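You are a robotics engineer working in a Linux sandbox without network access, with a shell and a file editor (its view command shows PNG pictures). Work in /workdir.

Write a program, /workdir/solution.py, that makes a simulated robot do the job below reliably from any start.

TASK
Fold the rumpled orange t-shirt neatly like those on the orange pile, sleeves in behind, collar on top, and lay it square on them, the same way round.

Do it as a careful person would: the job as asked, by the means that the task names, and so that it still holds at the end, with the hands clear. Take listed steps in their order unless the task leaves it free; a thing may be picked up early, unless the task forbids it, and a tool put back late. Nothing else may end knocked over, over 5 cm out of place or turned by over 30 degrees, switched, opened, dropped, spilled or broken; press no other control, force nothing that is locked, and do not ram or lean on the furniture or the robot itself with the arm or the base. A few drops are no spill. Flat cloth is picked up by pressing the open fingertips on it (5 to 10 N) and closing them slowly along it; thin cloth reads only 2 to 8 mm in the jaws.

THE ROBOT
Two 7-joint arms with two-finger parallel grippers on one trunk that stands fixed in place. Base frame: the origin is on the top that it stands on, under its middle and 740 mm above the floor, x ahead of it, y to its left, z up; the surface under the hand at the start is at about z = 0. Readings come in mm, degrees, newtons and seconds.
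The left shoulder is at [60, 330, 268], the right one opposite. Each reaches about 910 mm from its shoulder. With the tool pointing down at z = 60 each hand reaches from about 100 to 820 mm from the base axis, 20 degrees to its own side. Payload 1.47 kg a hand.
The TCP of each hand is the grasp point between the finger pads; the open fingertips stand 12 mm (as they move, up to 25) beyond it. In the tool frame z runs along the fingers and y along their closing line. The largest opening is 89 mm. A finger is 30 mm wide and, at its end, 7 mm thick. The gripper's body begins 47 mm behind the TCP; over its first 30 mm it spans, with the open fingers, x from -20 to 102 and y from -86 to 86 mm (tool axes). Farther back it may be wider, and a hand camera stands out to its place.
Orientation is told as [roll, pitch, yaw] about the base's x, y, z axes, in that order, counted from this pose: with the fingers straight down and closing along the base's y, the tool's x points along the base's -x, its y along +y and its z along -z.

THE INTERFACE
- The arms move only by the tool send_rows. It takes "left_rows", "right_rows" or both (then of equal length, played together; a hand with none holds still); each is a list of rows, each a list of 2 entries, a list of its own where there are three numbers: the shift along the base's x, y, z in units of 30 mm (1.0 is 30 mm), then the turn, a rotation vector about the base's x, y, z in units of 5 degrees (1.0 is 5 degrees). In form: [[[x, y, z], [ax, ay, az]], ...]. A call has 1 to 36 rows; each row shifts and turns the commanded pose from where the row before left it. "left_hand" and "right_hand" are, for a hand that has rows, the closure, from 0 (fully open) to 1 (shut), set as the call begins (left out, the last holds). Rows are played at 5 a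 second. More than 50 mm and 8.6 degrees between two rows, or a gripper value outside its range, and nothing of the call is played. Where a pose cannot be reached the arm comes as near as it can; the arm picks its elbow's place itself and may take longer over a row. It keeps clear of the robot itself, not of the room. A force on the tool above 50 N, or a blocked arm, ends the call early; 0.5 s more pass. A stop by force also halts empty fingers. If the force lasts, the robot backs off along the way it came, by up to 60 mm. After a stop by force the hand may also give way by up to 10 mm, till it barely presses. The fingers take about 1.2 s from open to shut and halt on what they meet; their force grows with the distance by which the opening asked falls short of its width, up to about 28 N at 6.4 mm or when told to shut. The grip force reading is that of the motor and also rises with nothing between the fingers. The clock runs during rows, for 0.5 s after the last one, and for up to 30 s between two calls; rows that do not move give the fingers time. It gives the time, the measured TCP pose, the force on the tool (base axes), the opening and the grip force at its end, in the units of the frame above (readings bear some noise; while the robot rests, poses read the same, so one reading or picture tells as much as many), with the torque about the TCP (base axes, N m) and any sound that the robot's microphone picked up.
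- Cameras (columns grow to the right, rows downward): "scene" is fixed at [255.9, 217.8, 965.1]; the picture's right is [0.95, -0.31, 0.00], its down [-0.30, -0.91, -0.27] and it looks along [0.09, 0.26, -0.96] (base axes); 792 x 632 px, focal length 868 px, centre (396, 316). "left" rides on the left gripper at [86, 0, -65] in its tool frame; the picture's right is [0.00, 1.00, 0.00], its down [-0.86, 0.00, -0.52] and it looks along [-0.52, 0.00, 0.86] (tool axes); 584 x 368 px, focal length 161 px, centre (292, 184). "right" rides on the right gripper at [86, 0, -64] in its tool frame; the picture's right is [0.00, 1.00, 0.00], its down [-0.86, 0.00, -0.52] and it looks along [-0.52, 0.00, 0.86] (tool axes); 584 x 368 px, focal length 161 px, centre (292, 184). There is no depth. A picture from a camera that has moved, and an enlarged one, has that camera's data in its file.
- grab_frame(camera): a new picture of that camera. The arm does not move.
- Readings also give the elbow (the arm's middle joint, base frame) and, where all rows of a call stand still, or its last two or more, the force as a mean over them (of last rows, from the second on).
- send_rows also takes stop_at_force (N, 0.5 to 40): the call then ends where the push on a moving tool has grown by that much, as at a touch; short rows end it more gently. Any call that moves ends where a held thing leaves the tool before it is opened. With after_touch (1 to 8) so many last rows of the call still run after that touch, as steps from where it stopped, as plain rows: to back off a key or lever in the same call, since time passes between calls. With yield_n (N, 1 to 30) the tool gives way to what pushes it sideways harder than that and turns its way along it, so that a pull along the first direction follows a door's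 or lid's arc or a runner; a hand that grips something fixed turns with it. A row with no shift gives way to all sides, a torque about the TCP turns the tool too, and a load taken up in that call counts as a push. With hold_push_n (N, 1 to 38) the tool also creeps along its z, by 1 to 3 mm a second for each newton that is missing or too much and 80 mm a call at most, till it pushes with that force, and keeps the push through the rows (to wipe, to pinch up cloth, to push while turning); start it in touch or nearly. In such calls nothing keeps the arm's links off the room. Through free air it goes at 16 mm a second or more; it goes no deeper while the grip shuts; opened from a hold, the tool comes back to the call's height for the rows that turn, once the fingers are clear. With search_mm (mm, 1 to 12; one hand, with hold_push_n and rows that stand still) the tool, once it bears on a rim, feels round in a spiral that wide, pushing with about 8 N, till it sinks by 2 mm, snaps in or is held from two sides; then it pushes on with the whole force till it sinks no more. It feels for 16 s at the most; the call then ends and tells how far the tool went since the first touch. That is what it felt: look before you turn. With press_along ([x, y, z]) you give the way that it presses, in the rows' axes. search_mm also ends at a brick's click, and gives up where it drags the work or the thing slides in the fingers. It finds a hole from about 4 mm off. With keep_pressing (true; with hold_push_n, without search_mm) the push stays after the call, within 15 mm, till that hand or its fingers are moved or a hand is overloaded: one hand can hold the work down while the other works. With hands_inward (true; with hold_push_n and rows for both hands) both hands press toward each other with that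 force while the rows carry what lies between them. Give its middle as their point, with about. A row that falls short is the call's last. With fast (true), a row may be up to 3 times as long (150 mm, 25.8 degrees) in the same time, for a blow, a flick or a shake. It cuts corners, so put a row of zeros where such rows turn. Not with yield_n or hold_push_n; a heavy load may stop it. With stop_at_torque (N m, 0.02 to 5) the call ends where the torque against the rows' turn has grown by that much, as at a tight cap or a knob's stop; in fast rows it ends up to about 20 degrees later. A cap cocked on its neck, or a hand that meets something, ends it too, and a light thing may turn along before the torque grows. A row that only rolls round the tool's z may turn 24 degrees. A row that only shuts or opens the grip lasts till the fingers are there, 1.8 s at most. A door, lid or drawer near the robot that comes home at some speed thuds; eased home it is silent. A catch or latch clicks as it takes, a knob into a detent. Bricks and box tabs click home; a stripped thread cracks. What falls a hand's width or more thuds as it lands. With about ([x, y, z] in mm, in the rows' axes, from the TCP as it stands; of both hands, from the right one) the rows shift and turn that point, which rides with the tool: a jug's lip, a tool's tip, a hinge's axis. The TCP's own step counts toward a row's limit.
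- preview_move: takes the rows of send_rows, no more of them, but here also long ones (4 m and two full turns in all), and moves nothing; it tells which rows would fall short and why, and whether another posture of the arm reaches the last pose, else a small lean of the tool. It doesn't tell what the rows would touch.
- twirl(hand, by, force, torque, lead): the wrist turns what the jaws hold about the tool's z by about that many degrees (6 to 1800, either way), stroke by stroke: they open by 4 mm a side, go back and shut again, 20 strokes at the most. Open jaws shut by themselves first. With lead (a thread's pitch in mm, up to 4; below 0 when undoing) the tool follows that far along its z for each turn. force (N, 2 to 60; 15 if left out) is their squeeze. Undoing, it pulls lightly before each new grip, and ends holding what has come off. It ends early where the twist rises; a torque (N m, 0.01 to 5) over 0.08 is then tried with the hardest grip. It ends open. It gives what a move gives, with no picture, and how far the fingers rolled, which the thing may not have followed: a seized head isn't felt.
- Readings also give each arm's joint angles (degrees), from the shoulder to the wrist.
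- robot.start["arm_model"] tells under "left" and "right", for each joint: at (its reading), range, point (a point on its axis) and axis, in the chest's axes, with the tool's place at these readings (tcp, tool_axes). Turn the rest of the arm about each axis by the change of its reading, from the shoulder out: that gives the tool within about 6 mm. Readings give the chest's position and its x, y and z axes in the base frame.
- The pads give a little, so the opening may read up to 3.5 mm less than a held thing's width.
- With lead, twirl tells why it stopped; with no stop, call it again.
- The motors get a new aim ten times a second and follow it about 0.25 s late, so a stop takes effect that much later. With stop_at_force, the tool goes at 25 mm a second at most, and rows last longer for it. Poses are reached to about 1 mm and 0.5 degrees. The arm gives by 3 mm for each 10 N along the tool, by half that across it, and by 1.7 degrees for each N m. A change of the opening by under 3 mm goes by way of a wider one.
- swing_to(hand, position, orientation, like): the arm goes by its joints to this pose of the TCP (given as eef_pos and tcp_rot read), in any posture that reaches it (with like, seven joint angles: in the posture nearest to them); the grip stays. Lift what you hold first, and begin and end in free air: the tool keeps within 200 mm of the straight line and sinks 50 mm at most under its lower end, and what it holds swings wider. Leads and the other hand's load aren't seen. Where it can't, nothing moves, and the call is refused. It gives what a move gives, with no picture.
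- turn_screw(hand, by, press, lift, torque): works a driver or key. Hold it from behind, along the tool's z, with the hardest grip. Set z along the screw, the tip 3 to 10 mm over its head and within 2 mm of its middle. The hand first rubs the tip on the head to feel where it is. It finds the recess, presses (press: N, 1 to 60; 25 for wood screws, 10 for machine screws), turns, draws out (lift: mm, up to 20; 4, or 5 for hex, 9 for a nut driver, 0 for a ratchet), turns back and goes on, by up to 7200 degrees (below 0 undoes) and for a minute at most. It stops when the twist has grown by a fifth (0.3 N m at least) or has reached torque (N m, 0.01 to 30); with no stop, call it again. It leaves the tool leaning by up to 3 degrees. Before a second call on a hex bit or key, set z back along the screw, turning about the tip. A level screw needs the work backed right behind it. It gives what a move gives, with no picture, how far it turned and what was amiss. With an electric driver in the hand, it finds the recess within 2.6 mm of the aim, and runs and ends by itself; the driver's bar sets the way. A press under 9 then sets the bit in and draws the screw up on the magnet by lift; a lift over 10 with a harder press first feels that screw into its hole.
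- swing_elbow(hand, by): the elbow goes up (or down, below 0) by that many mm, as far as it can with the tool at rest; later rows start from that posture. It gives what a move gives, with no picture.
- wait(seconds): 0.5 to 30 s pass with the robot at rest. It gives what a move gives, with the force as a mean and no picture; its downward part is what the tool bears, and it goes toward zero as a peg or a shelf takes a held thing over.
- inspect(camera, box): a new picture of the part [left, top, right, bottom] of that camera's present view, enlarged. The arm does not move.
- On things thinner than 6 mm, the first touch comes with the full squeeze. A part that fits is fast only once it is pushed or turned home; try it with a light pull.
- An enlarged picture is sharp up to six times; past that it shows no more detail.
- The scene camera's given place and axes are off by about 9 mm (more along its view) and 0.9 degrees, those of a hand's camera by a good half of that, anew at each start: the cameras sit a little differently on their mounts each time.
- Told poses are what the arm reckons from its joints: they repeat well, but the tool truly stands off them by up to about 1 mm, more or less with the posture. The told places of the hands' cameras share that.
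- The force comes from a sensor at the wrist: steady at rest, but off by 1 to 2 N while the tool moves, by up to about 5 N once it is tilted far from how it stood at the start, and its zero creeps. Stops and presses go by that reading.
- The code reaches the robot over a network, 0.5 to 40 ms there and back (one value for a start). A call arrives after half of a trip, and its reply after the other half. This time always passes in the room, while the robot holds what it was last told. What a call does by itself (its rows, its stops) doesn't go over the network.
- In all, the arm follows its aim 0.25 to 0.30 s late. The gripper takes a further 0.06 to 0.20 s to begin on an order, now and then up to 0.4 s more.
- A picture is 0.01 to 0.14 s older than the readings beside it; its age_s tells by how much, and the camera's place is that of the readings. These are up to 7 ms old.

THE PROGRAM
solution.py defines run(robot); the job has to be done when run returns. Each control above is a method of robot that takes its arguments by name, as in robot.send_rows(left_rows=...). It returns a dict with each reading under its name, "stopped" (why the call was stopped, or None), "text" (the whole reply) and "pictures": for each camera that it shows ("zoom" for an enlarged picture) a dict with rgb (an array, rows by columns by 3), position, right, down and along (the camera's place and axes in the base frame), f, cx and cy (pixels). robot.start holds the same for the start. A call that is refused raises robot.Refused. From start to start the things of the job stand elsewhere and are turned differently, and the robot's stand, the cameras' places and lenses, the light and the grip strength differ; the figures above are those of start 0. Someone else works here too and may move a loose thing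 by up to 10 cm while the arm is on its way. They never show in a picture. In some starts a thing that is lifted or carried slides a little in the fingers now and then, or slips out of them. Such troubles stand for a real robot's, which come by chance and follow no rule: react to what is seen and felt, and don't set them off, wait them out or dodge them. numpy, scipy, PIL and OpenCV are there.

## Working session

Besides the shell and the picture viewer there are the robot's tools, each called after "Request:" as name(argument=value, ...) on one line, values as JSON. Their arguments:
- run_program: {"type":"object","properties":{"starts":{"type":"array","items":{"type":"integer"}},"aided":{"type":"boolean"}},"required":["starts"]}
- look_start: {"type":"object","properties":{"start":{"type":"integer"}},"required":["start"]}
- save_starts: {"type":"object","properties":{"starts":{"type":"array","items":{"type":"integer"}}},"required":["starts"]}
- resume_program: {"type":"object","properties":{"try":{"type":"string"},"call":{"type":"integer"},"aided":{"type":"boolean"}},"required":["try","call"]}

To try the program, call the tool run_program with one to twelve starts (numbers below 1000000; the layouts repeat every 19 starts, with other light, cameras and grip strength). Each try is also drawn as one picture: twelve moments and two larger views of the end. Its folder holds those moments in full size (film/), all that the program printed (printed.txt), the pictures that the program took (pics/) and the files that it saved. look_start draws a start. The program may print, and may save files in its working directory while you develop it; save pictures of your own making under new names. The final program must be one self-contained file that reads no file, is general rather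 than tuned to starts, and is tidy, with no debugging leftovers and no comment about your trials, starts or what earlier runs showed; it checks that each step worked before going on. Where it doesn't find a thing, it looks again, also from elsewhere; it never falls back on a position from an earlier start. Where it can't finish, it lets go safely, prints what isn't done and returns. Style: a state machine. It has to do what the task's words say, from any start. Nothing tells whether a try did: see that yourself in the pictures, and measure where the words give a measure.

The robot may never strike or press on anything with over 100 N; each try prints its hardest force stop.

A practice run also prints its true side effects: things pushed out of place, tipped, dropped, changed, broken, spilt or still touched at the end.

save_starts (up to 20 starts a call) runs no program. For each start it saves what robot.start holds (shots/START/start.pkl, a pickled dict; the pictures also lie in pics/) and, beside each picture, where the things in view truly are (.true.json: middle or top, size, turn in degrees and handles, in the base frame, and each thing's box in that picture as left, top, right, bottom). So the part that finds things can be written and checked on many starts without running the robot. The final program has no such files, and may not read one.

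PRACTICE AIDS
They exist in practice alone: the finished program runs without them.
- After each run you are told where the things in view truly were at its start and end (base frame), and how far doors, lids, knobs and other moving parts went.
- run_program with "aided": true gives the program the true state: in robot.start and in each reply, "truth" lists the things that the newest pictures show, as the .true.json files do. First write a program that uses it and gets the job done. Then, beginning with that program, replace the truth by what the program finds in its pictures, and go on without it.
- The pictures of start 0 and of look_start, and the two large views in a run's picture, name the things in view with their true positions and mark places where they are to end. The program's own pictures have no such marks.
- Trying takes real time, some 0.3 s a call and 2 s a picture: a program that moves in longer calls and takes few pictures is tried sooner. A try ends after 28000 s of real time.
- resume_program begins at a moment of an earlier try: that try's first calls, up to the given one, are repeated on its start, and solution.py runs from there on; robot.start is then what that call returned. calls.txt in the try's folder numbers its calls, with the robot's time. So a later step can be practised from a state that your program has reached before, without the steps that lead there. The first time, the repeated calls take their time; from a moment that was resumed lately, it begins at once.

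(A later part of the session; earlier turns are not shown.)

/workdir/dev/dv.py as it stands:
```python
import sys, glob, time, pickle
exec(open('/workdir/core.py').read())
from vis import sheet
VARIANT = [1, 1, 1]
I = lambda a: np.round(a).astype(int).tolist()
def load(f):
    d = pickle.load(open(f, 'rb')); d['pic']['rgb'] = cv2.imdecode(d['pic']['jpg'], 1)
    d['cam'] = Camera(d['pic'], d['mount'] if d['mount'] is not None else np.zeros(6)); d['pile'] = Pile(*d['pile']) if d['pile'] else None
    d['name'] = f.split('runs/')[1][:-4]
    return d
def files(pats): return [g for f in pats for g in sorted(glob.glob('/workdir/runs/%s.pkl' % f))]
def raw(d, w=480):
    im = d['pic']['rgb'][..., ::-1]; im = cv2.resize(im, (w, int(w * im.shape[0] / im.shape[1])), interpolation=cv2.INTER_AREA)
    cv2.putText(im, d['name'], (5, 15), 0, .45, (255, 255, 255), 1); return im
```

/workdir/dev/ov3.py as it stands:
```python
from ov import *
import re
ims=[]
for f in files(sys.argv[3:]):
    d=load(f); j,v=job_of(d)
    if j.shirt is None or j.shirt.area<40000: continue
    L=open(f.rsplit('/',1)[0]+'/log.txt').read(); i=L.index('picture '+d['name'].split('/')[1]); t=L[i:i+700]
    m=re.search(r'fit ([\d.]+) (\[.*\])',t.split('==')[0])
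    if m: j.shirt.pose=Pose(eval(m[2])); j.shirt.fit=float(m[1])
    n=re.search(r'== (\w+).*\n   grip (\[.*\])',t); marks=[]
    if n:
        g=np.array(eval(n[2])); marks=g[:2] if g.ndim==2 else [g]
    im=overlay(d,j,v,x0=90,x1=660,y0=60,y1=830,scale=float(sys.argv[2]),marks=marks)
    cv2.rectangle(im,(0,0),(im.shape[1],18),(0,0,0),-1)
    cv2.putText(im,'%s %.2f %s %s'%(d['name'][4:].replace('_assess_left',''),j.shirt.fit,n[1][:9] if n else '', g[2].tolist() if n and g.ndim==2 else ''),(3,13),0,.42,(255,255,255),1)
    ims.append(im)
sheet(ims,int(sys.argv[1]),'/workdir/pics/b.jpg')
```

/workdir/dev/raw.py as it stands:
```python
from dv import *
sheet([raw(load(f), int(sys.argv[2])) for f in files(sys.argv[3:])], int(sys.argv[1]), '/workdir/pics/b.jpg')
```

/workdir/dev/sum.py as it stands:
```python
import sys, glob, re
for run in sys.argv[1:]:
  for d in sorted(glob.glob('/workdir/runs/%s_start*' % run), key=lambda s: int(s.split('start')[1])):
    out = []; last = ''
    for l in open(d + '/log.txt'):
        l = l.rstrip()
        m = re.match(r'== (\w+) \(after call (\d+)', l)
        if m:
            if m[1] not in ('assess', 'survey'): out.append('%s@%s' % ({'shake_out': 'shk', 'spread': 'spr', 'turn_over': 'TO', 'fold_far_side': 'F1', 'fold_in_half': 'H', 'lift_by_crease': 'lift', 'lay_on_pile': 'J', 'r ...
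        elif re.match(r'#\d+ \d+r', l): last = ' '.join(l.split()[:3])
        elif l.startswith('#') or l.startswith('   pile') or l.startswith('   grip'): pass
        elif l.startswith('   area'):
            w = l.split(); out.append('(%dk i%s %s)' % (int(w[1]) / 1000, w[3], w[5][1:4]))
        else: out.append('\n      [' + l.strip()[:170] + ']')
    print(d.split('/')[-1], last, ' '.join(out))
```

Request:
run_program(starts=[39,40,41,44,46,47,48,50,51,52,54,56], aided=true)

```text
start 39: the program ran to its end; ended at 610 s after 264 calls; force stops 0; side effects: none; picture: runs/044_start39/film.png
truly, at the start (base frame, mm): orange t-shirt middle [392.0, 481.0, 35.0], its own corners (two of the hem, then the upper outer ends) [[397.0, 562.0, 2.0], [415.0, 486.0, 1.0], [294.0, 464.0, 1.0], [465.0, 542.0, 3.0]], the middle of its top edge [339.0, 390.0, 2.0], 17% lying open; folded orange t-shirt middle [346.0, -25.0, 40.0], turned 114.0 degrees; folded orange t-shirt middle [338.0, -35.0, 19.0], turned 111.0 degrees; shirt board middle [342.0, -30.0, 5.0], turned 113.0 degrees
truly, at the end (base frame, mm): orange t-shirt middle [353.0, -17.0, 62.0], its own corners (two of the hem, then the upper outer ends) [[270.0, -110.0, 52.0], [215.0, -13.0, 51.0], [355.0, -72.0, 63.0], [340.0, -20.0, 51.0]], the middle of its top edge [235.0, -57.0, 53.0], 30% lying open; folded orange t-shirt middle [346.0, -25.0, 40.0], turned 114.0 degrees; folded orange t-shirt middle [338.0, -35.0, 19.0], turned 111.0 degrees; shirt board middle [342.0, -30.0, 5.0], turned 113.0 degrees

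start 40: the program ran to its end; ended at 484 s after 221 calls; force stops 0; side effects: none; picture: runs/044_start40/film.png
truly, at the start (base frame, mm): orange t-shirt middle [392.0, 481.0, 35.0], its own corners (two of the hem, then the upper outer ends) [[397.0, 562.0, 2.0], [415.0, 486.0, 1.0], [294.0, 464.0, 1.0], [465.0, 542.0, 3.0]], the middle of its top edge [339.0, 390.0, 2.0], 17% lying open; folded orange t-shirt middle [315.0, 50.0, 40.0], turned 113.0 degrees; folded orange t-shirt middle [307.0, 40.0, 19.0], turned 110.0 degrees; shirt board middle [311.0, 45.0, 5.0], turned 112.0 degrees; red terry cloth middle [223.0, 747.0, 20.0], its own corners [[233.0, 721.0, 3.0], [119.0, 722.0, 3.0], [110.0, 750.0, 3.0], [306.0, 680.0, 3.0]], 26% lying open
truly, at the end (base frame, mm): orange t-shirt middle [326.0, 53.0, 62.0], its own corners (two of the hem, then the upper outer ends) [[235.0, -43.0, 55.0], [179.0, 85.0, 45.0], [321.0, 2.0, 69.0], [330.0, 76.0, 52.0]], the middle of its top edge [221.0, -2.0, 55.0], 29% lying open; folded orange t-shirt middle [315.0, 50.0, 40.0], turned 113.0 degrees; folded orange t-shirt middle [307.0, 40.0, 19.0], turned 110.0 degrees; shirt board middle [311.0, 45.0, 5.0], turned 112.0 degrees

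start 41: the program ran to its end; ended at 501 s after 231 calls; force stops 0; side effects: none; picture: runs/044_start41/film.png
truly, at the start (base frame, mm): orange t-shirt middle [392.0, 481.0, 35.0], its own corners (two of the hem, then the upper outer ends) [[397.0, 562.0, 2.0], [415.0, 486.0, 1.0], [294.0, 464.0, 1.0], [465.0, 542.0, 3.0]], the middle of its top edge [339.0, 390.0, 2.0], 17% lying open; folded orange t-shirt middle [358.0, -48.0, 40.0], turned 79.0 degrees; folded orange t-shirt middle [349.0, -44.0, 19.0], turned 76.0 degrees; shirt board middle [352.0, -49.0, 5.0], turned 78.0 degrees; red terry cloth middle [223.0, 747.0, 20.0], its own corners [[233.0, 721.0, 3.0], [119.0, 722.0, 3.0], [110.0, 750.0, 3.0], [306.0, 680.0, 3.0]], 26% lying open
truly, at the end (base frame, mm): orange t-shirt middle [365.0, -56.0, 62.0], its own corners (two of the hem, then the upper outer ends) [[250.0, -67.0, 55.0], [261.0, 15.0, 56.0], [325.0, -100.0, 67.0], [377.0, -22.0, 52.0]], the middle of its top edge [238.0, -40.0, 61.0], 28% lying open; folded orange t-shirt middle [358.0, -48.0, 40.0], turned 79.0 degrees; folded orange t-shirt middle [349.0, -44.0, 19.0], turned 76.0 degrees; shirt board middle [352.0, -49.0, 5.0], turned 78.0 degrees

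start 44: the program ran to its end; ended at 598 s after 258 calls; force stops 0; side effects: none; picture: runs/044_start44/film.png
truly, at the start (base frame, mm): orange t-shirt middle [392.0, 481.0, 35.0], its own corners (two of the hem, then the upper outer ends) [[397.0, 562.0, 2.0], [415.0, 486.0, 1.0], [294.0, 464.0, 1.0], [465.0, 542.0, 3.0]], the middle of its top edge [339.0, 390.0, 2.0], 17% lying open; folded orange t-shirt middle [310.0, -67.0, 40.0], turned 63.0 degrees; folded orange t-shirt middle [300.0, -72.0, 19.0], turned 60.0 degrees; shirt board middle [304.0, -67.0, 5.0], turned 62.0 degrees
truly, at the end (base frame, mm): orange t-shirt middle [319.0, -71.0, 63.0], its own corners (two of the hem, then the upper outer ends) [[207.0, -53.0, 57.0], [233.0, 46.0, 52.0], [269.0, -102.0, 63.0], [327.0, -31.0, 51.0]], the middle of its top edge [206.0, -22.0, 53.0], 29% lying open; folded orange t-shirt middle [310.0, -67.0, 40.0], turned 63.0 degrees; folded orange t-shirt middle [300.0, -72.0, 19.0], turned 60.0 degrees; shirt board middle [304.0, -67.0, 5.0], turned 62.0 degrees

start 46: the program ran to its end; ended at 505 s after 229 calls; force stops 0; side effects: none; picture: runs/044_start46/film.png
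truly, at the start (base frame, mm): orange t-shirt middle [392.0, 481.0, 35.0], its own corners (two of the hem, then the upper outer ends) [[397.0, 562.0, 2.0], [415.0, 486.0, 1.0], [294.0, 464.0, 1.0], [465.0, 542.0, 3.0]], the middle of its top edge [339.0, 390.0, 2.0], 17% lying open; folded orange t-shirt middle [343.0, 25.0, 40.0], turned 79.0 degrees; folded orange t-shirt middle [333.0, 29.0, 19.0], turned 76.0 degrees; shirt board middle [337.0, 24.0, 5.0], turned 78.0 degrees; red terry cloth middle [223.0, 747.0, 20.0], its own corners [[233.0, 721.0, 3.0], [119.0, 722.0, 3.0], [110.0, 750.0, 3.0], [305.0, 680.0, 3.0]], 26% lying open
truly, at the end (base frame, mm): orange t-shirt middle [347.0, 7.0, 65.0], its own corners (two of the hem, then the upper outer ends) [[226.0, -19.0, 52.0], [281.0, 137.0, 57.0], [280.0, -23.0, 69.0], [377.0, -31.0, 56.0]], the middle of its top edge [220.0, 38.0, 66.0], 30% lying open; folded orange t-shirt middle [343.0, 25.0, 40.0], turned 79.0 degrees; folded orange t-shirt middle [333.0, 29.0, 19.0], turned 76.0 degrees; shirt board middle [337.0, 24.0, 5.0], turned 78.0 degrees

start 47: the program ran to its end; ended at 513 s after 213 calls; force stops 0; side effects: none; picture: runs/044_start47/film.png
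truly, at the start (base frame, mm): orange t-shirt middle [392.0, 481.0, 35.0], its own corners (two of the hem, then the upper outer ends) [[397.0, 562.0, 2.0], [415.0, 486.0, 1.0], [294.0, 464.0, 1.0], [465.0, 542.0, 3.0]], the middle of its top edge [339.0, 390.0, 2.0], 17% lying open; folded orange t-shirt middle [360.0, 47.0, 40.0], turned 65.0 degrees; folded orange t-shirt middle [350.0, 42.0, 19.0], turned 62.0 degrees; shirt board middle [354.0, 47.0, 5.0], turned 64.0 degrees; red terry cloth middle [223.0, 747.0, 20.0], its own corners [[233.0, 721.0, 3.0], [119.0, 722.0, 3.0], [110.0, 750.0, 3.0], [306.0, 680.0, 3.0]], 26% lying open
truly, at the end (base frame, mm): orange t-shirt middle [402.0, 525.0, 15.0], its own corners (two of the hem, then the upper outer ends) [[484.0, 751.0, 7.0], [373.0, 690.0, 12.0], [399.0, 351.0, 18.0], [408.0, 442.0, 1.0]], the middle of its top edge [434.0, 366.0, 2.0], 30% lying open; folded orange t-shirt middle [360.0, 47.0, 40.0], turned 65.0 degrees; folded orange t-shirt middle [350.0, 42.0, 19.0], turned 62.0 degrees; shirt board middle [354.0, 47.0, 5.0], turned 64.0 degrees

start 48: the program ran to its end; ended at 519 s after 226 calls; force stops 0; side effects: none; picture: runs/044_start48/film.png
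truly, at the start (base frame, mm): orange t-shirt middle [392.0, 481.0, 35.0], its own corners (two of the hem, then the upper outer ends) [[397.0, 562.0, 2.0], [415.0, 486.0, 1.0], [294.0, 464.0, 1.0], [465.0, 542.0, 3.0]], the middle of its top edge [339.0, 390.0, 2.0], 17% lying open; folded orange t-shirt middle [313.0, 30.0, 40.0], turned 110.0 degrees; folded orange t-shirt middle [304.0, 18.0, 19.0], turned 107.0 degrees; shirt board middle [308.0, 26.0, 5.0], turned 108.0 degrees; red terry cloth middle [223.0, 747.0, 20.0], its own corners [[233.0, 721.0, 3.0], [119.0, 722.0, 3.0], [110.0, 750.0, 3.0], [306.0, 680.0, 3.0]], 26% lying open
truly, at the end (base frame, mm): orange t-shirt middle [473.0, 330.0, 8.0], its own corners (two of the hem, then the upper outer ends) [[265.0, 445.0, 2.0], [541.0, 637.0, 5.0], [343.0, 326.0, 1.0], [423.0, 108.0, 10.0]], the middle of its top edge [551.0, 137.0, 2.0], 55% lying open; folded orange t-shirt middle [312.0, 30.0, 40.0], turned 109.0 degrees; folded orange t-shirt middle [304.0, 18.0, 19.0], turned 107.0 degrees; shirt board middle [308.0, 26.0, 5.0], turned 108.0 degrees

start 50: the program ran to its end; ended at 518 s after 205 calls; force stops 0; side effects: none; picture: runs/044_start50/film.png
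truly, at the start (base frame, mm): orange t-shirt middle [392.0, 481.0, 35.0], its own corners (two of the hem, then the upper outer ends) [[397.0, 562.0, 2.0], [415.0, 486.0, 1.0], [294.0, 464.0, 1.0], [465.0, 542.0, 3.0]], the middle of its top edge [339.0, 390.0, 2.0], 17% lying open; folded orange t-shirt middle [341.0, 109.0, 40.0], turned 82.0 degrees; folded orange t-shirt middle [331.0, 114.0, 19.0], turned 79.0 degrees; shirt board middle [335.0, 107.0, 5.0], turned 80.0 degrees; red terry cloth middle [223.0, 747.0, 20.0], its own corners [[233.0, 721.0, 3.0], [119.0, 722.0, 3.0], [110.0, 750.0, 3.0], [306.0, 680.0, 3.0]], 26% lying open
truly, at the end (base frame, mm): orange t-shirt middle [394.0, 563.0, 17.0], its own corners (two of the hem, then the upper outer ends) [[535.0, 706.0, 7.0], [402.0, 543.0, 50.0], [423.0, 328.0, 2.0], [324.0, 562.0, 1.0]], the middle of its top edge [408.0, 439.0, 2.0], 31% lying open; folded orange t-shirt middle [341.0, 109.0, 40.0], turned 82.0 degrees; folded orange t-shirt middle [331.0, 114.0, 19.0], turned 79.0 degrees; shirt board middle [335.0, 107.0, 5.0], turned 80.0 degrees

start 51: the program ran to its end; ended at 526 s after 229 calls; force stops 0; side effects: none; picture: runs/044_start51/film.png
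truly, at the start (base frame, mm): orange t-shirt middle [392.0, 481.0, 35.0], its own corners (two of the hem, then the upper outer ends) [[397.0, 562.0, 2.0], [415.0, 486.0, 1.0], [294.0, 464.0, 1.0], [465.0, 542.0, 3.0]], the middle of its top edge [339.0, 390.0, 2.0], 17% lying open; folded orange t-shirt middle [333.0, 48.0, 40.0], turned 103.0 degrees; folded orange t-shirt middle [322.0, 36.0, 19.0], turned 101.0 degrees; shirt board middle [328.0, 44.0, 5.0], turned 102.0 degrees
truly, at the end (base frame, mm): orange t-shirt middle [451.0, 438.0, 8.0], its own corners (two of the hem, then the upper outer ends) [[544.0, 673.0, 6.0], [355.0, 645.0, 2.0], [272.0, 385.0, 1.0], [544.0, 299.0, 25.0]], the middle of its top edge [472.0, 253.0, 10.0], 70% lying open; folded orange t-shirt middle [333.0, 48.0, 40.0], turned 103.0 degrees; folded orange t-shirt middle [322.0, 36.0, 19.0], turned 101.0 degrees; shirt board middle [328.0, 44.0, 5.0], turned 102.0 degrees

start 52: the program ran to its end; ended at 407 s after 172 calls; force stops 0; side effects: none; picture: runs/044_start52/film.png
truly, at the start (base frame, mm): orange t-shirt middle [392.0, 481.0, 35.0], its own corners (two of the hem, then the upper outer ends) [[397.0, 562.0, 2.0], [415.0, 486.0, 1.0], [294.0, 464.0, 1.0], [465.0, 542.0, 3.0]], the middle of its top edge [339.0, 390.0, 2.0], 17% lying open; folded orange t-shirt middle [354.0, 48.0, 40.0], turned 107.0 degrees; folded orange t-shirt middle [345.0, 35.0, 19.0], turned 105.0 degrees; shirt board middle [350.0, 44.0, 5.0], turned 106.0 degrees
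truly, at the end (base frame, mm): orange t-shirt middle [363.0, 30.0, 64.0], its own corners (two of the hem, then the upper outer ends) [[288.0, -36.0, 54.0], [258.0, 98.0, 58.0], [317.0, -21.0, 77.0], [375.0, 41.0, 51.0]], the middle of its top edge [239.0, -13.0, 42.0], 29% lying open; folded orange t-shirt middle [355.0, 47.0, 40.0], turned 108.0 degrees; folded orange t-shirt middle [345.0, 34.0, 19.0], turned 105.0 degrees; shirt board middle [350.0, 44.0, 5.0], turned 106.0 degrees

start 54: the program ran to its end; ended at 485 s after 209 calls; force stops 0; side effects: none; picture: runs/044_start54/film.png
truly, at the start (base frame, mm): orange t-shirt middle [392.0, 481.0, 35.0], its own corners (two of the hem, then the upper outer ends) [[397.0, 562.0, 2.0], [415.0, 486.0, 1.0], [294.0, 464.0, 1.0], [465.0, 542.0, 3.0]], the middle of its top edge [339.0, 390.0, 2.0], 17% lying open; folded orange t-shirt middle [314.0, 72.0, 40.0], turned 115.0 degrees; folded orange t-shirt middle [306.0, 64.0, 19.0], turned 112.0 degrees; shirt board middle [310.0, 67.0, 5.0], turned 114.0 degrees; red terry cloth middle [223.0, 747.0, 20.0], its own corners [[233.0, 721.0, 3.0], [119.0, 722.0, 3.0], [110.0, 750.0, 3.0], [305.0, 680.0, 3.0]], 26% lying open
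truly, at the end (base frame, mm): orange t-shirt middle [327.0, 71.0, 63.0], its own corners (two of the hem, then the upper outer ends) [[249.0, 22.0, 52.0], [197.0, 80.0, 52.0], [315.0, 4.0, 66.0], [301.0, 101.0, 51.0]], the middle of its top edge [213.0, 16.0, 54.0], 28% lying open; folded orange t-shirt middle [314.0, 72.0, 40.0], turned 115.0 degrees; folded orange t-shirt middle [306.0, 64.0, 19.0], turned 112.0 degrees; shirt board middle [310.0, 67.0, 5.0], turned 114.0 degrees

start 56: the program ran to its end; ended at 511 s after 225 calls; force stops 0; side effects: none; picture: runs/044_start56/film.png
truly, at the start (base frame, mm): orange t-shirt middle [392.0, 481.0, 35.0], its own corners (two of the hem, then the upper outer ends) [[397.0, 562.0, 2.0], [415.0, 486.0, 1.0], [294.0, 464.0, 1.0], [465.0, 542.0, 3.0]], the middle of its top edge [339.0, 390.0, 2.0], 17% lying open; folded orange t-shirt middle [342.0, -25.0, 40.0], turned 103.0 degrees; folded orange t-shirt middle [331.0, -38.0, 19.0], turned 101.0 degrees; shirt board middle [337.0, -29.0, 5.0], turned 102.0 degrees; red terry cloth middle [223.0, 747.0, 20.0], its own corners [[233.0, 721.0, 3.0], [119.0, 722.0, 3.0], [110.0, 750.0, 3.0], [306.0, 680.0, 3.0]], 26% lying open
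truly, at the end (base frame, mm): orange t-shirt middle [391.0, 473.0, 21.0], its own corners (two of the hem, then the upper outer ends) [[466.0, 560.0, 2.0], [451.0, 627.0, 2.0], [430.0, 415.0, 5.0], [299.0, 363.0, 5.0]], the middle of its top edge [400.0, 354.0, 2.0], 34% lying open; folded orange t-shirt middle [342.0, -25.0, 40.0], turned 103.0 degrees; folded orange t-shirt middle [331.0, -38.0, 19.0], turned 101.0 degrees; shirt board middle [337.0, -29.0, 5.0], turned 102.0 degrees
```

```bash
cd /workdir/dev; python3 sum.py 044 | cut -c1-420; python3 fin.py 6 1.25 '044*/*check_right' | cut -c1-230
```

```text
044_start39 #261 3651r 610.2s (30k i163 .00) shk@31 shk@42 spr@49 (73k i188 .00) shk@60 spr@67 (118k i1373 .96) TO@78 (143k i0 .95) TO@89 (159k i2116 .97) F1@102 H@111 
      [strip angle 94.0 wav 1.1 collar 96.4 miss 2.8 ends [24, 500] widths [304, 346, 285, 278, 278, 275]] lift@122 
      [strip angle 94.3 wav 0.8 collar 106.3 miss 2.5 ends [19, 242] widths [306, 350, 247, 109, 0, 0]] J@129 check@136 
      [score 0.91 shift [-4. -3.] turn 3.0 body [106. 111.] reach [110. 118.] ends [129. 126.] tuft [-91. 118.]] 
      [PASSED] take_from_pile@143 shk@145 shk@158 spr@165 (92k i0 .94) shk@176 spr@186 (118k i2667 .94) TO@197 (151k i0 .96) TO@208 (154k i2077 .96) F1@221 H@229 
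      [strip angle 93.8 wav 1.3 collar 98.4 miss 3.0 ends [27, 504] widths [295, 335, 288, 277, 277, 277]] lift@238 
      [strip angle 93.1 wav 1.1 collar 102.2 miss 2.7 ends [20, 245] widths [303, 337, 286, 172, 0, 0]] J@245 check@251 
      [score 0.88 shift [-3.  9.] turn 0.0 body [107. 122.] reach [109. 132.] ends [127. 125.] tuft [-69. 132.]] 
      [check: it lies off the pile and it is too wide] take_from_pile@260 
      [stopping] 
      [The shirt lies folded on the pile.]
044_start40 #221 2960r 484.0s (31k i163 .00) shk@33 shk@44 shk@55 spr@62 (115k i0 .95) TO@73 (125k i1071 .93) TO@84 (158k i0 .97) TO@95 (165k i2484 .97) F1@106 H@114 
      [strip angle 94.3 wav 2.9 collar 118.5 miss 2.9 ends [25, 500] widths [297, 351, 300, 286, 288, 288]] 
      [fold_in_half: the collar would not be in the middle] rec@117 (142k i0 .96) shk@122 spr@129 (119k i0 .96) TO@142 (162k i2871 .98) F1@153 H@163 
      [strip angle 94.3 wav 1.4 collar 100.4 miss 2.9 ends [26, 504] widths [299, 346, 296, 285, 288, 295]] lift@188 
      [strip angle 94.4 wav 1.3 collar 108.4 miss 1.8 ends [10, 244] widths [305, 355, 297, 185, 0, 0]] J@198 check@204 
      [score 0.97 shift [-3. -2.] turn 4.5 body [109. 116.] reach [112. 123.] ends [122. 124.] tuft [-85. 123.]] 
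      [side view the left elbow would come too near the wall] 
      [PASSED] 
      [The shirt lies folded on the pile.]
044_start41 #231 3156r 501.2s (30k i211 .00) shk@31 spr@38 (109k i0 .93) shk@51 spr@58 (113k i0 .94) TO@69 (133k i2071 .94) F1@80 H@88 
      [strip angle 93.4 wav 0.8 collar 110.3 miss 2.9 ends [29, 501] widths [290, 350, 290, 281, 288, 292]] lift@99 
      [strip angle 92.5 wav 1.0 collar 98.3 miss 3.3 ends [22, 250] widths [294, 353, 292, 191, 0, 0]] J@106 check@110 
      [score 0.94 shift [-5.  3.] turn 6.0 body [111. 111.] reach [115. 117.] ends [130. 130.] tuft [ 93. 117.]] 
      [PASSED] take_from_pile@119 shk@121 shk@136 spr@143 (128k i0 .96) TO@156 (152k i2426 .96) F1@169 H@182 
      [strip angle 93.6 wav 1.3 collar 96.4 miss 3.1 ends [29, 499] widths [289, 352, 289, 275, 274, 280]] lift@204 
      [strip angle 92.6 wav 0.8 collar 112.4 miss 3.0 ends [26, 248] widths [291, 355, 295, 187, 0, 0]] J@213 check@219 
      [score 0.96 shift [-5.  0.] turn 4.5 body [102. 101.] reach [106. 104.] ends [130. 129.] tuft [ -56. -106.]] 
      [PASSED] 
      [The shirt lies folded on the pile.]
044_start44 #258 3773r 597.8s (31k i249 .00) shk@35 spr@42 (112k i0 .94) shk@53 spr@60 (87k i0 .88) TO@71 (118k i1381 .90) shk@84 spr@91 (94k i307 .93) TO@104 (62k i695 .00) shk@115 shk@128 spr@136 (82k i2030 .88) TO@147 (125k i0 .93) shk@159 spr@170 (127k i0 .97) shk@181 spr@188 (126k i0 .95) TO@199 (143k i1957 .94) F1@213 H@225 
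      [strip angle 94.4 wav 0.8 collar 98.5 miss 2.9 ends [25, 508] widths [302, 362, 299, 284, 286, 288]] lift@234 
      [strip angle 93.7 wav 0.6 collar 102.4 miss 2.1 ends [10, 250] widths [307, 366, 294, 180, 0, 0]] J@241 check@247 
      [score 0.94 shift [-5. -8.] turn 3.0 body [ 97. 112.] reach [103. 123.] ends [123. 128.] tuft [-91. 123.]] 
      [PASSED] 
      [The shirt lies folded on the pile.]
044_start46 #226 3128r 505.2s (30k i193 .00) shk@32 shk@43 spr@50 (97k i1026 .91) TO@61 (127k i2705 .93) shk@74 spr@82 (124k i2499 .94) TO@100 (130k i768 .94) shk@114 spr@124 (118k i0 .95) TO@136 (139k i2258 .92) F1@149 H@163 
      [strip angle 93.8 wav 2.7 collar 90.3 miss 3.0 ends [24, 495] widths [289, 341, 281, 278, 285, 290]] 
      [fold_in_half: the crease does not run along the shirt] rec@166 (136k i0 .95) TO@171 (157k i2651 .97) F1@184 H@194 
      [strip angle 93.9 wav 2.6 collar 108.7 miss 3.4 ends [21, 494] widths [270, 332, 277, 250, 267, 272]] lift@203 
      [strip angle 89.1 wav 1.8 collar 107.8 miss 3.6 ends [24, 250] widths [274, 337, 279, 172, 0, 0]] J@210 check@214 
      [score 0.92 shift [ 5. 21.] turn 9.0 body [116. 107.] reach [119. 121.] ends [125. 120.] tuft [-75. 121.]] 
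      [check: it lies askew and something sticks out] take_from_pile@222 shk@225 
      [stopping] 
      [The shirt lies folded on the pile.]
044_start47 #211 3431r 512.4s (31k i242 .00) shk@31 shk@42 spr@49 (108k i1277 .93) TO@60 (142k i1608 .97) TO@71 (172k i0 .97) TO@83 (161k i2957 .96) TO@94 (149k i0 .97) shk@105 spr@116 (116k i3 .96) shk@128 spr@135 (116k i0 .97) shk@146 spr@155 (97k i13 .94) shk@168 spr@179 (80k i251 .86) TO@190 (105k i0 .89) shk@203 spr@210 
      [stopping] 
      [The shirt lies folded on the pile.]
044_start48 #224 3350r 518.4s (30k i168 .00) shk@33 shk@44 spr@51 (124k i2152 .94) TO@62 (129k i851 .98) TO@73 (169k i0 .96) TO@84 (154k i1963 .98) F1@95 H@103 
      [strip angle 93.0 wav 2.6 collar 106.3 miss 2.9 ends [22, 493] widths [291, 347, 281, 272, 274, 274]] lift@115 
      [strip angle 90.3 wav 0.9 collar 98.0 miss 3.3 ends [23, 243] widths [291, 348, 275, 145, 0, 0]] J@123 check@129 
      [score 0.91 shift [-9. 19.] turn 1.5 body [113. 107.] reach [118. 120.] ends [133. 133.] tuft [ 81. 120.]] 
      [check: it lies askew and something sticks out] take_from_pile@140 shk@142 shk@164 spr@171 (75k i0 .84) shk@182 spr@189 (112k i0 .94) shk@202 spr@211 (99k i0 .95) TO@222 
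      [stopping] 
      [The shirt lies folded on the pile.]
044_start50 #203 3373r 517.8s (31k i168 .00) shk@31 shk@44 spr@51 (103k i171 .94) TO@62 (151k i2208 .95) TO@73 (161k i0 .97) shk@84 spr@91 (139k i0 .97) shk@102 spr@109 (109k i0 .96) TO@123 (127k i1894 .92) shk@134 spr@141 (136k i222 .96) shk@152 spr@159 (95k i0 .95) TO@170 (58k i0 .00) shk@181 shk@195 spr@202 
      [stopping] 
      [The shirt lies folded on the pile.]
044_start51 #227 3519r 526.3s (30k i292 .00) shk@31 spr@38 (110k i0 .94) shk@51 spr@60 (113k i0 .93) TO@71 (136k i1735 .95) TO@82 (168k i0 .97) TO@93 (156k i2807 .97) F1@104 H@112 
      [strip angle 93.1 wav 1.9 collar 104.3 miss 3.2 ends [22, 495] widths [295, 346, 282, 277, 280, 283]] lift@121 
      [strip angle 89.5 wav 0.9 collar 104.0 miss 3.2 ends [23, 246] widths [303, 344, 272, 144, 0, 0]] J@131 check@137 
      [score 0.95 shift [-9. 21.] turn 0.0 body [117. 111.] reach [122. 119.] ends [133. 118.] tuft [-88. 119.]] 
      [check: it is too wide and it lies askew] take_from_pile@144 shk@146 shk@164 spr@171 (101k i123 .94) TO@184 (123k i0 .95) shk@195 spr@202 (86k i0 .92) TO@215 (131k i1946 .95) TO@226 
      [stopping] 
      [The shirt lies folded on the pile.]
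044_start52 #172 2589r 406.5s (30k i201 .00) shk@29 shk@40 spr@47 (90k i2710 .93) shk@58 spr@65 (112k i1322 .95) TO@76 (132k i0 .94) TO@87 (150k i2434 .96) TO@98 (150k i0 .97) TO@109 (153k i2617 .97) F1@122 H@130 
      [strip angle 93.6 wav 4.0 collar 116.3 miss 3.4 ends [40, 480] widths [277, 333, 279, 275, 279, 281]] lift@139 
      [strip angle 88.1 wav 2.0 collar 99.9 miss 3.8 ends [24, 243] widths [297, 345, 286, 163, 0, 0]] J@146 check@150 
      [score 0.96 shift [-17.  13.] turn 4.5 body [113. 100.] reach [121. 112.] ends [132. 118.] tuft [-76. 112.]] 
      [check: something sticks out] tuck_in@161 check@165 
      [score 0.96 shift [-16.  13.] turn 4.5 body [114. 100.] reach [122. 105.] ends [130. 118.] tuft [  34. -122.]] 
      [PASSED] 
      [The shirt lies folded on the pile.]
044_start54 #209 3161r 484.7s (30k i225 .00) shk@31 shk@43 spr@50 (121k i2227 .94) TO@61 (124k i1089 .97) shk@72 spr@79 (100k i486 .91) TO@90 (133k i0 .96) shk@104 spr@111 (137k i0 .97) shk@124 spr@143 (115k i0 .96) TO@157 (139k i1707 .95) F1@168 H@176 
      [strip angle 97.4 wav 0.8 collar 88.9 miss 3.7 ends [22, 493] widths [285, 349, 284, 269, 273, 276]] lift@185 
      [strip angle 97.6 wav 1.1 collar 109.0 miss 3.3 ends [20, 240] widths [282, 352, 292, 193, 0, 0]] J@192 check@202 
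      [score 0.96 shift [-3.  3.] turn 0.0 body [106. 102.] reach [109. 108.] ends [127. 130.] tuft [-96. 108.]] 
      [PASSED] 
      [The shirt lies folded on the pile.]
044_start56 #223 3395r 510.5s (31k i212 .00) shk@30 spr@37 (110k i0 .94) shk@48 spr@55 (114k i0 .95) TO@66 (143k i1909 .94) F1@77 H@85 
      [strip angle 94.7 wav 1.7 collar 102.5 miss 3.3 ends [25, 505] widths [298, 356, 294, 286, 289, 290]] lift@96 
      [strip angle 91.0 wav 0.6 collar 94.1 miss 3.2 ends [26, 261] widths [302, 364, 299, 193, 0, 0]] J@103 check@107 
      [score 0.92 shift [-12.  -1.] turn 1.5 body [105. 116.] reach [107. 126.] ends [128. 132.] tuft [-87. 126.]] 
      [PASSED] take_from_pile@116 shk@119 shk@138 shk@151 shk@164 spr@171 (100k i0 .94) TO@184 
      [! left hand out of reach, approached as far as the arm can: row 12 (row 12: the arm would meet the other arm; short by 37.0 mm and 5.0 degrees)] 
      [turn_over: the left hand fell short: None] rec@188 (49k i119 .00) shk@202 shk@215 spr@222 
      [stopping] 
      [The shirt lies folded on the pile.]
044_start39/139_check_right pile est [0, -6] -1.4 55  H[-110, -48, 58] H[-104, 53, 62] S[-24, -51, 67] S[16, 32, 51] N[-111, -13, 62] box [[120, -101], [101, 105], [-105, 107], [-114, -96]] top 91
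044_start39/256_check_right pile est [0, -6] -1.4 55  H[-104, -47, 52] H[-115, 64, 51] S[-11, -47, 63] S[-3, 7, 51] N[-114, 16, 53] box [[121, -97], [110, 109], [-101, 112], [-99, -105]] top 86
044_start40/207_check_right pile est [-1, -4] -2.0 57  H[-110, -54, 55] H[-112, 85, 45] S[-13, -47, 69] S[24, 18, 52] N[-107, -11, 55] box [[118, -106], [110, 96], [-104, 117], [-114, -102]] top 89
044_start41/115_check_right pile est [1, -5] -1.2 45  H[-90, -53, 54] H[-110, 51, 52] S[-15, -48, 67] S[21, 4, 52] N[-120, -11, 53] box [[114, 102], [-97, 115], [-99, -111], [135, -99]] top 86
044_start41/224_check_right pile est [1, -5] -1.2 45  H[-102, -39, 55] H[-107, 43, 56] S[-22, -57, 67] S[14, 29, 52] N[-119, -15, 61] box [[112, 90], [-109, 104], [-104, -102], [127, -94]] top 88
044_start44/254_check_right pile est [0, -5] -1.1 51  H[-98, -34, 57] H[-120, 66, 52] S[-21, -50, 63] S[-1, 40, 51] N[-113, -7, 53] box [[102, 101], [-102, 122], [-101, -108], [125, -93]] top 91
044_start46/218_check_right pile est [1, -4] -1.2 47  H[-106, -66, 52] H[-82, 98, 57] S[-53, -59, 69] S[44, -48, 56] N[-123, -11, 66] box [[115, 91], [-82, 121], [-83, -114], [108, -105]] top 96
044_start48/132_check_right pile est [0, -5] -0.6 47  H[-94, -66, 55] H[-109, 34, 53] S[-37, -50, 62] S[14, -10, 52] N[-123, 1, 58] box [[127, -106], [103, 108], [-111, 98], [-94, -114]] top 84
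044_start51/140_check_right pile est [-1, -3] -1.7 51  H[-99, -50, 54] H[-115, 69, 50] S[-42, -47, 67] S[0, -22, 55] N[-124, 9, 50] box [[110, -113], [111, 98], [-108, 111], [-99, -117]] top 88
044_start52/155_check_right pile est [0, -3] -2.2 45  H[-90, -56, 54] H[-77, 82, 58] S[-58, -52, 77] S[17, -11, 51] N[-129, -19, 42] box [[105, -110], [123, 83], [-97, 95], [-124, -99]] top 89
044_start52/168_check_right pile est [0, -3] -2.2 45  H[-89, -58, 54] H[-76, 78, 58] S[-57, -53, 77] S[17, -12, 51] N[-129, -21, 42] box [[107, -111], [122, 82], [-97, 93], [-122, -101]] top 89
044_start54/205_check_right pile est [3, -4] -1.6 51  H[-80, -18, 52] H[-103, 57, 52] S[-28, -62, 66] S[0, 32, 51] N[-115, -8, 54] box [[126, -103], [107, 96], [-97, 111], [-99, -106]] top 91
044_start56/112_check_right pile est [-2, -4] -0.8 49  H[-85, -38, 54] H[-109, 85, 51] S[-22, -37, 73] S[12, 23, 57] N[-119, -6, 51] box [[133, -98], [107, 106], [-89, 129], [-105, -108]] top 88
```

View /workdir/pics/b.jpg

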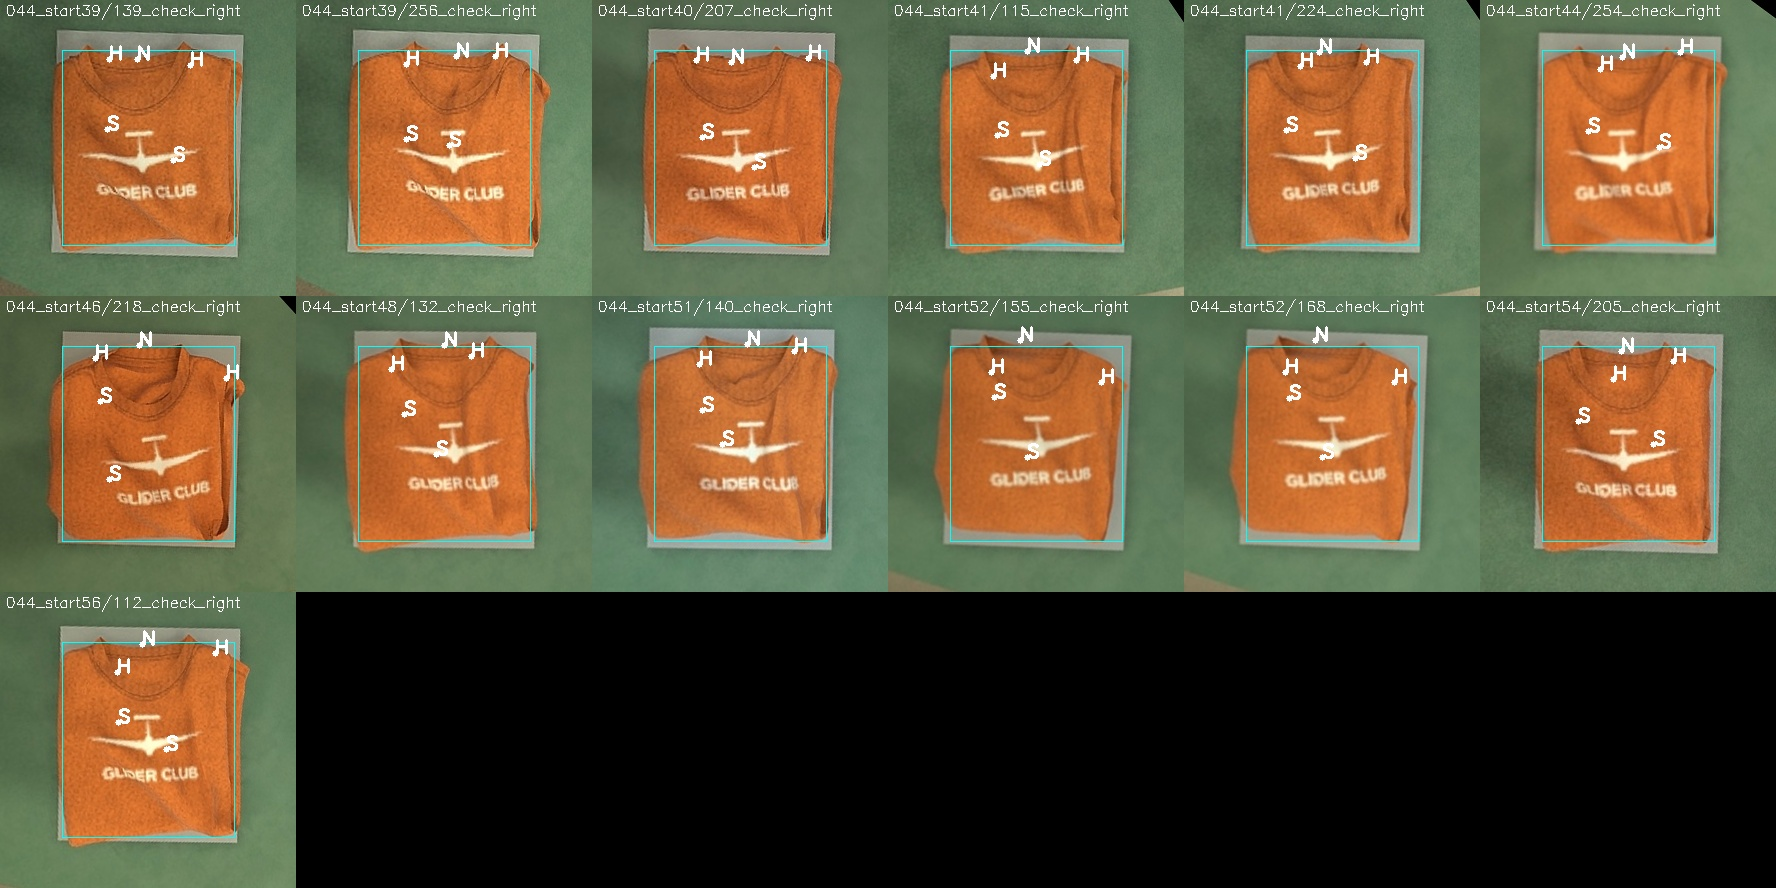

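```bash
cd /workdir/dev; python3 ov3.py 6 0.4 '044_start47/0[6-9]*_assess_left' '044_start47/1*_assess_left' '044_start50/0[6-9]*_assess_left' '044_start50/1[0-5]*_assess_left' '044_start54/0[6-9]*_assess_left' '044_start54/1[0-5]*_assess_left' 2>&1 | tail
```

```text
(no output)
```

View /workdir/pics/b.jpg

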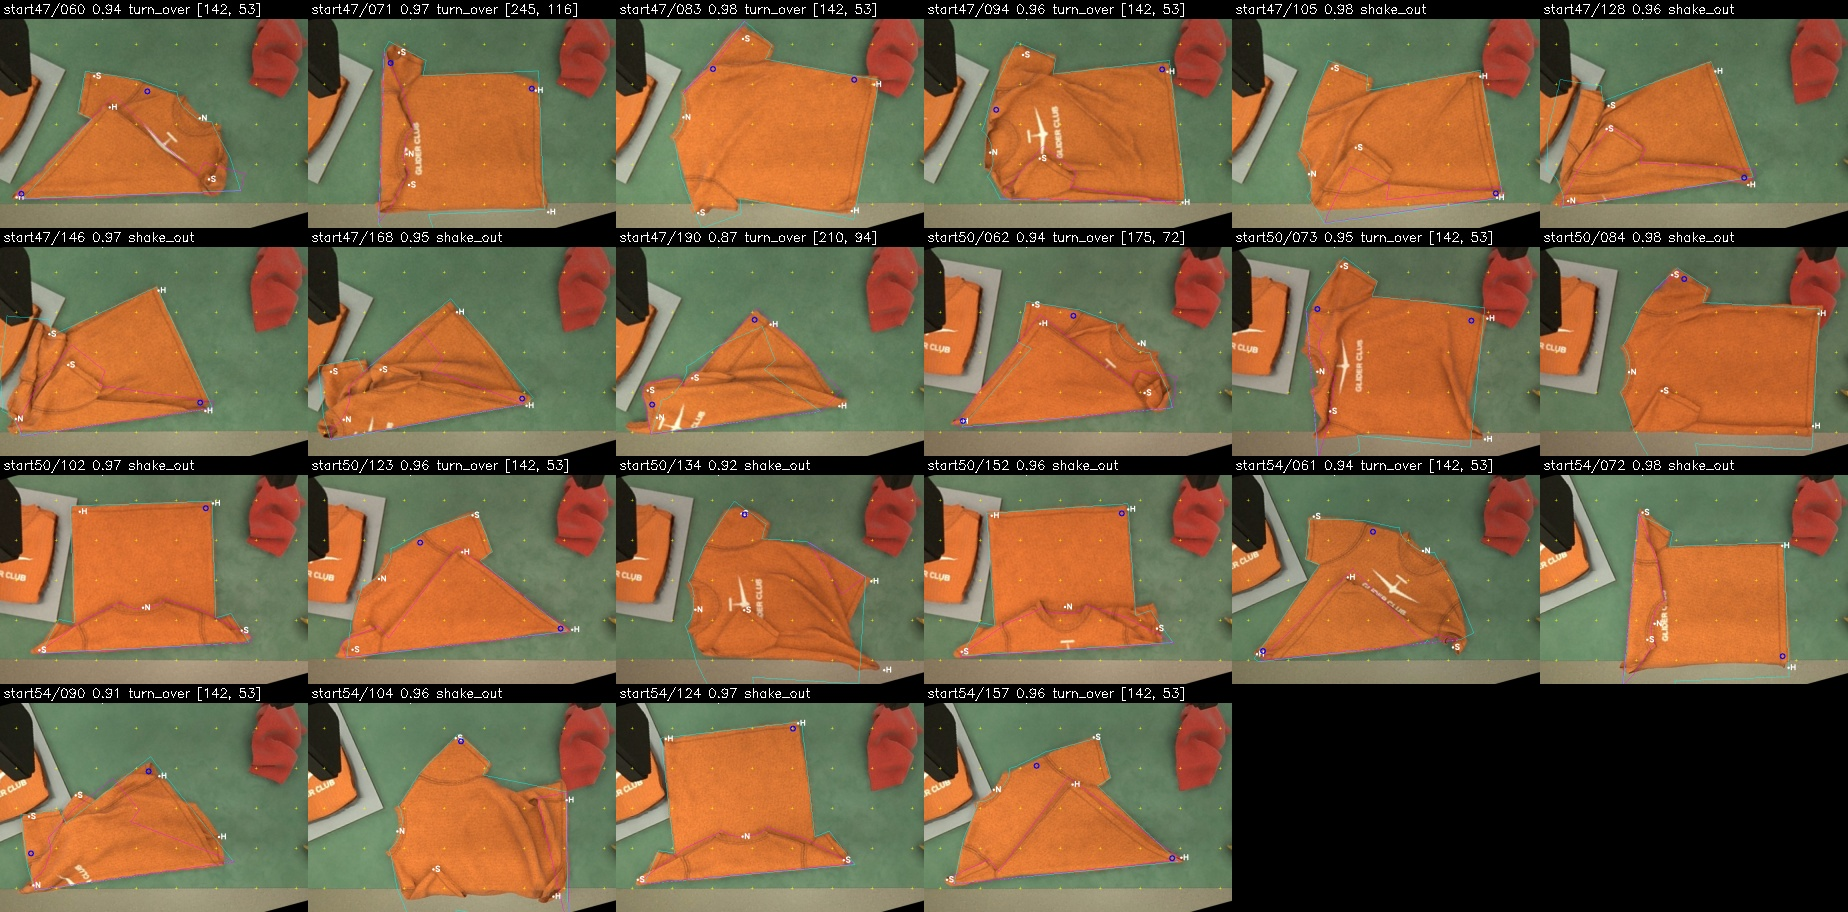

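```bash
cd /workdir/dev; cat tip.py; python3 tip.py 6 -30,330,-30,380,1.35 '044*/*lift_by_crease_left' | cut -c1-200
```

```text
from ov import *
ims=[]
S0,S1,T0,T1,res=[float(x) for x in sys.argv[2].split(',')]
for f in files(sys.argv[3:]):
    d=load(f); j,v=job_of(d)
    try: st=Strip(j.shirt,d['axis'])
    except Setback as e: print(f,e); continue
    S,T=np.meshgrid(np.arange(S0,S1,res),np.arange(T1,T0,-res))
    P=st.table(np.dstack([S,T])); uv=d['cam'].project(np.dstack([P,np.full(S.shape,8)])).astype('f4')
    im=cv2.remap(d['pic']['rgb'],uv[...,0],uv[...,1],cv2.INTER_CUBIC)[...,::-1].copy()
    g=im[...,2].astype('f4'); m=np.median(g); im=np.clip((im.astype('f4')-im.reshape(-1,3).mean(0))*1.0+im.reshape(-1,3).mean(0)+((g-cv2.GaussianBlur(g,(0,0),12))*1.5)[...,None],0,255).astype('u1')
    Q=lambda s,t:(int((s-S0)/res),int((T1-t)/res))
    for s in range(0,500,50):
        for t in range(0,400,50): cv2.drawMarker(im,Q(s,t),(255,255,0),cv2.MARKER_CROSS,7,1)
    for t in d['truth'] or []:
        if t['name']=='orange t-shirt':
            for n,p in zip('HHSSN',t['own_corners']+[t['neck']]):
                cv2.circle(im,Q(*st.local(vec(*p[:2]))),3,(255,255,255),-1); cv2.putText(im,n+'%d'%p[2],Q(*st.local(vec(*p[:2]))),0,.5,(255,255,255),1)
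    cv2.putText(im,d['name'][:16],(5,15),0,.5,(255,255,255),1); ims.append(im)
sheet(ims,int(sys.argv[1]),'/workdir/pics/b.jpg')
```

View /workdir/pics/b.jpg

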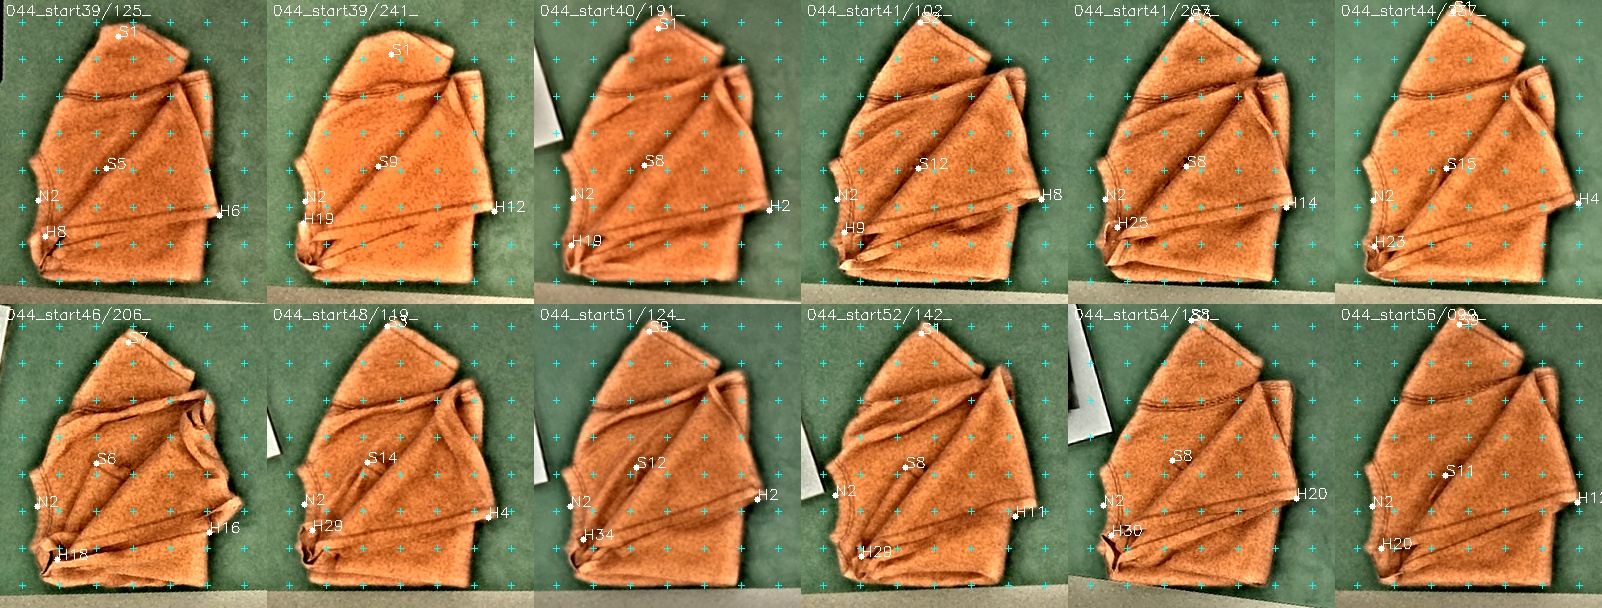

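```bash
cd /workdir/dev; python3 raw.py 3 600 '044*/*side*'
```

```text
(no output)
```

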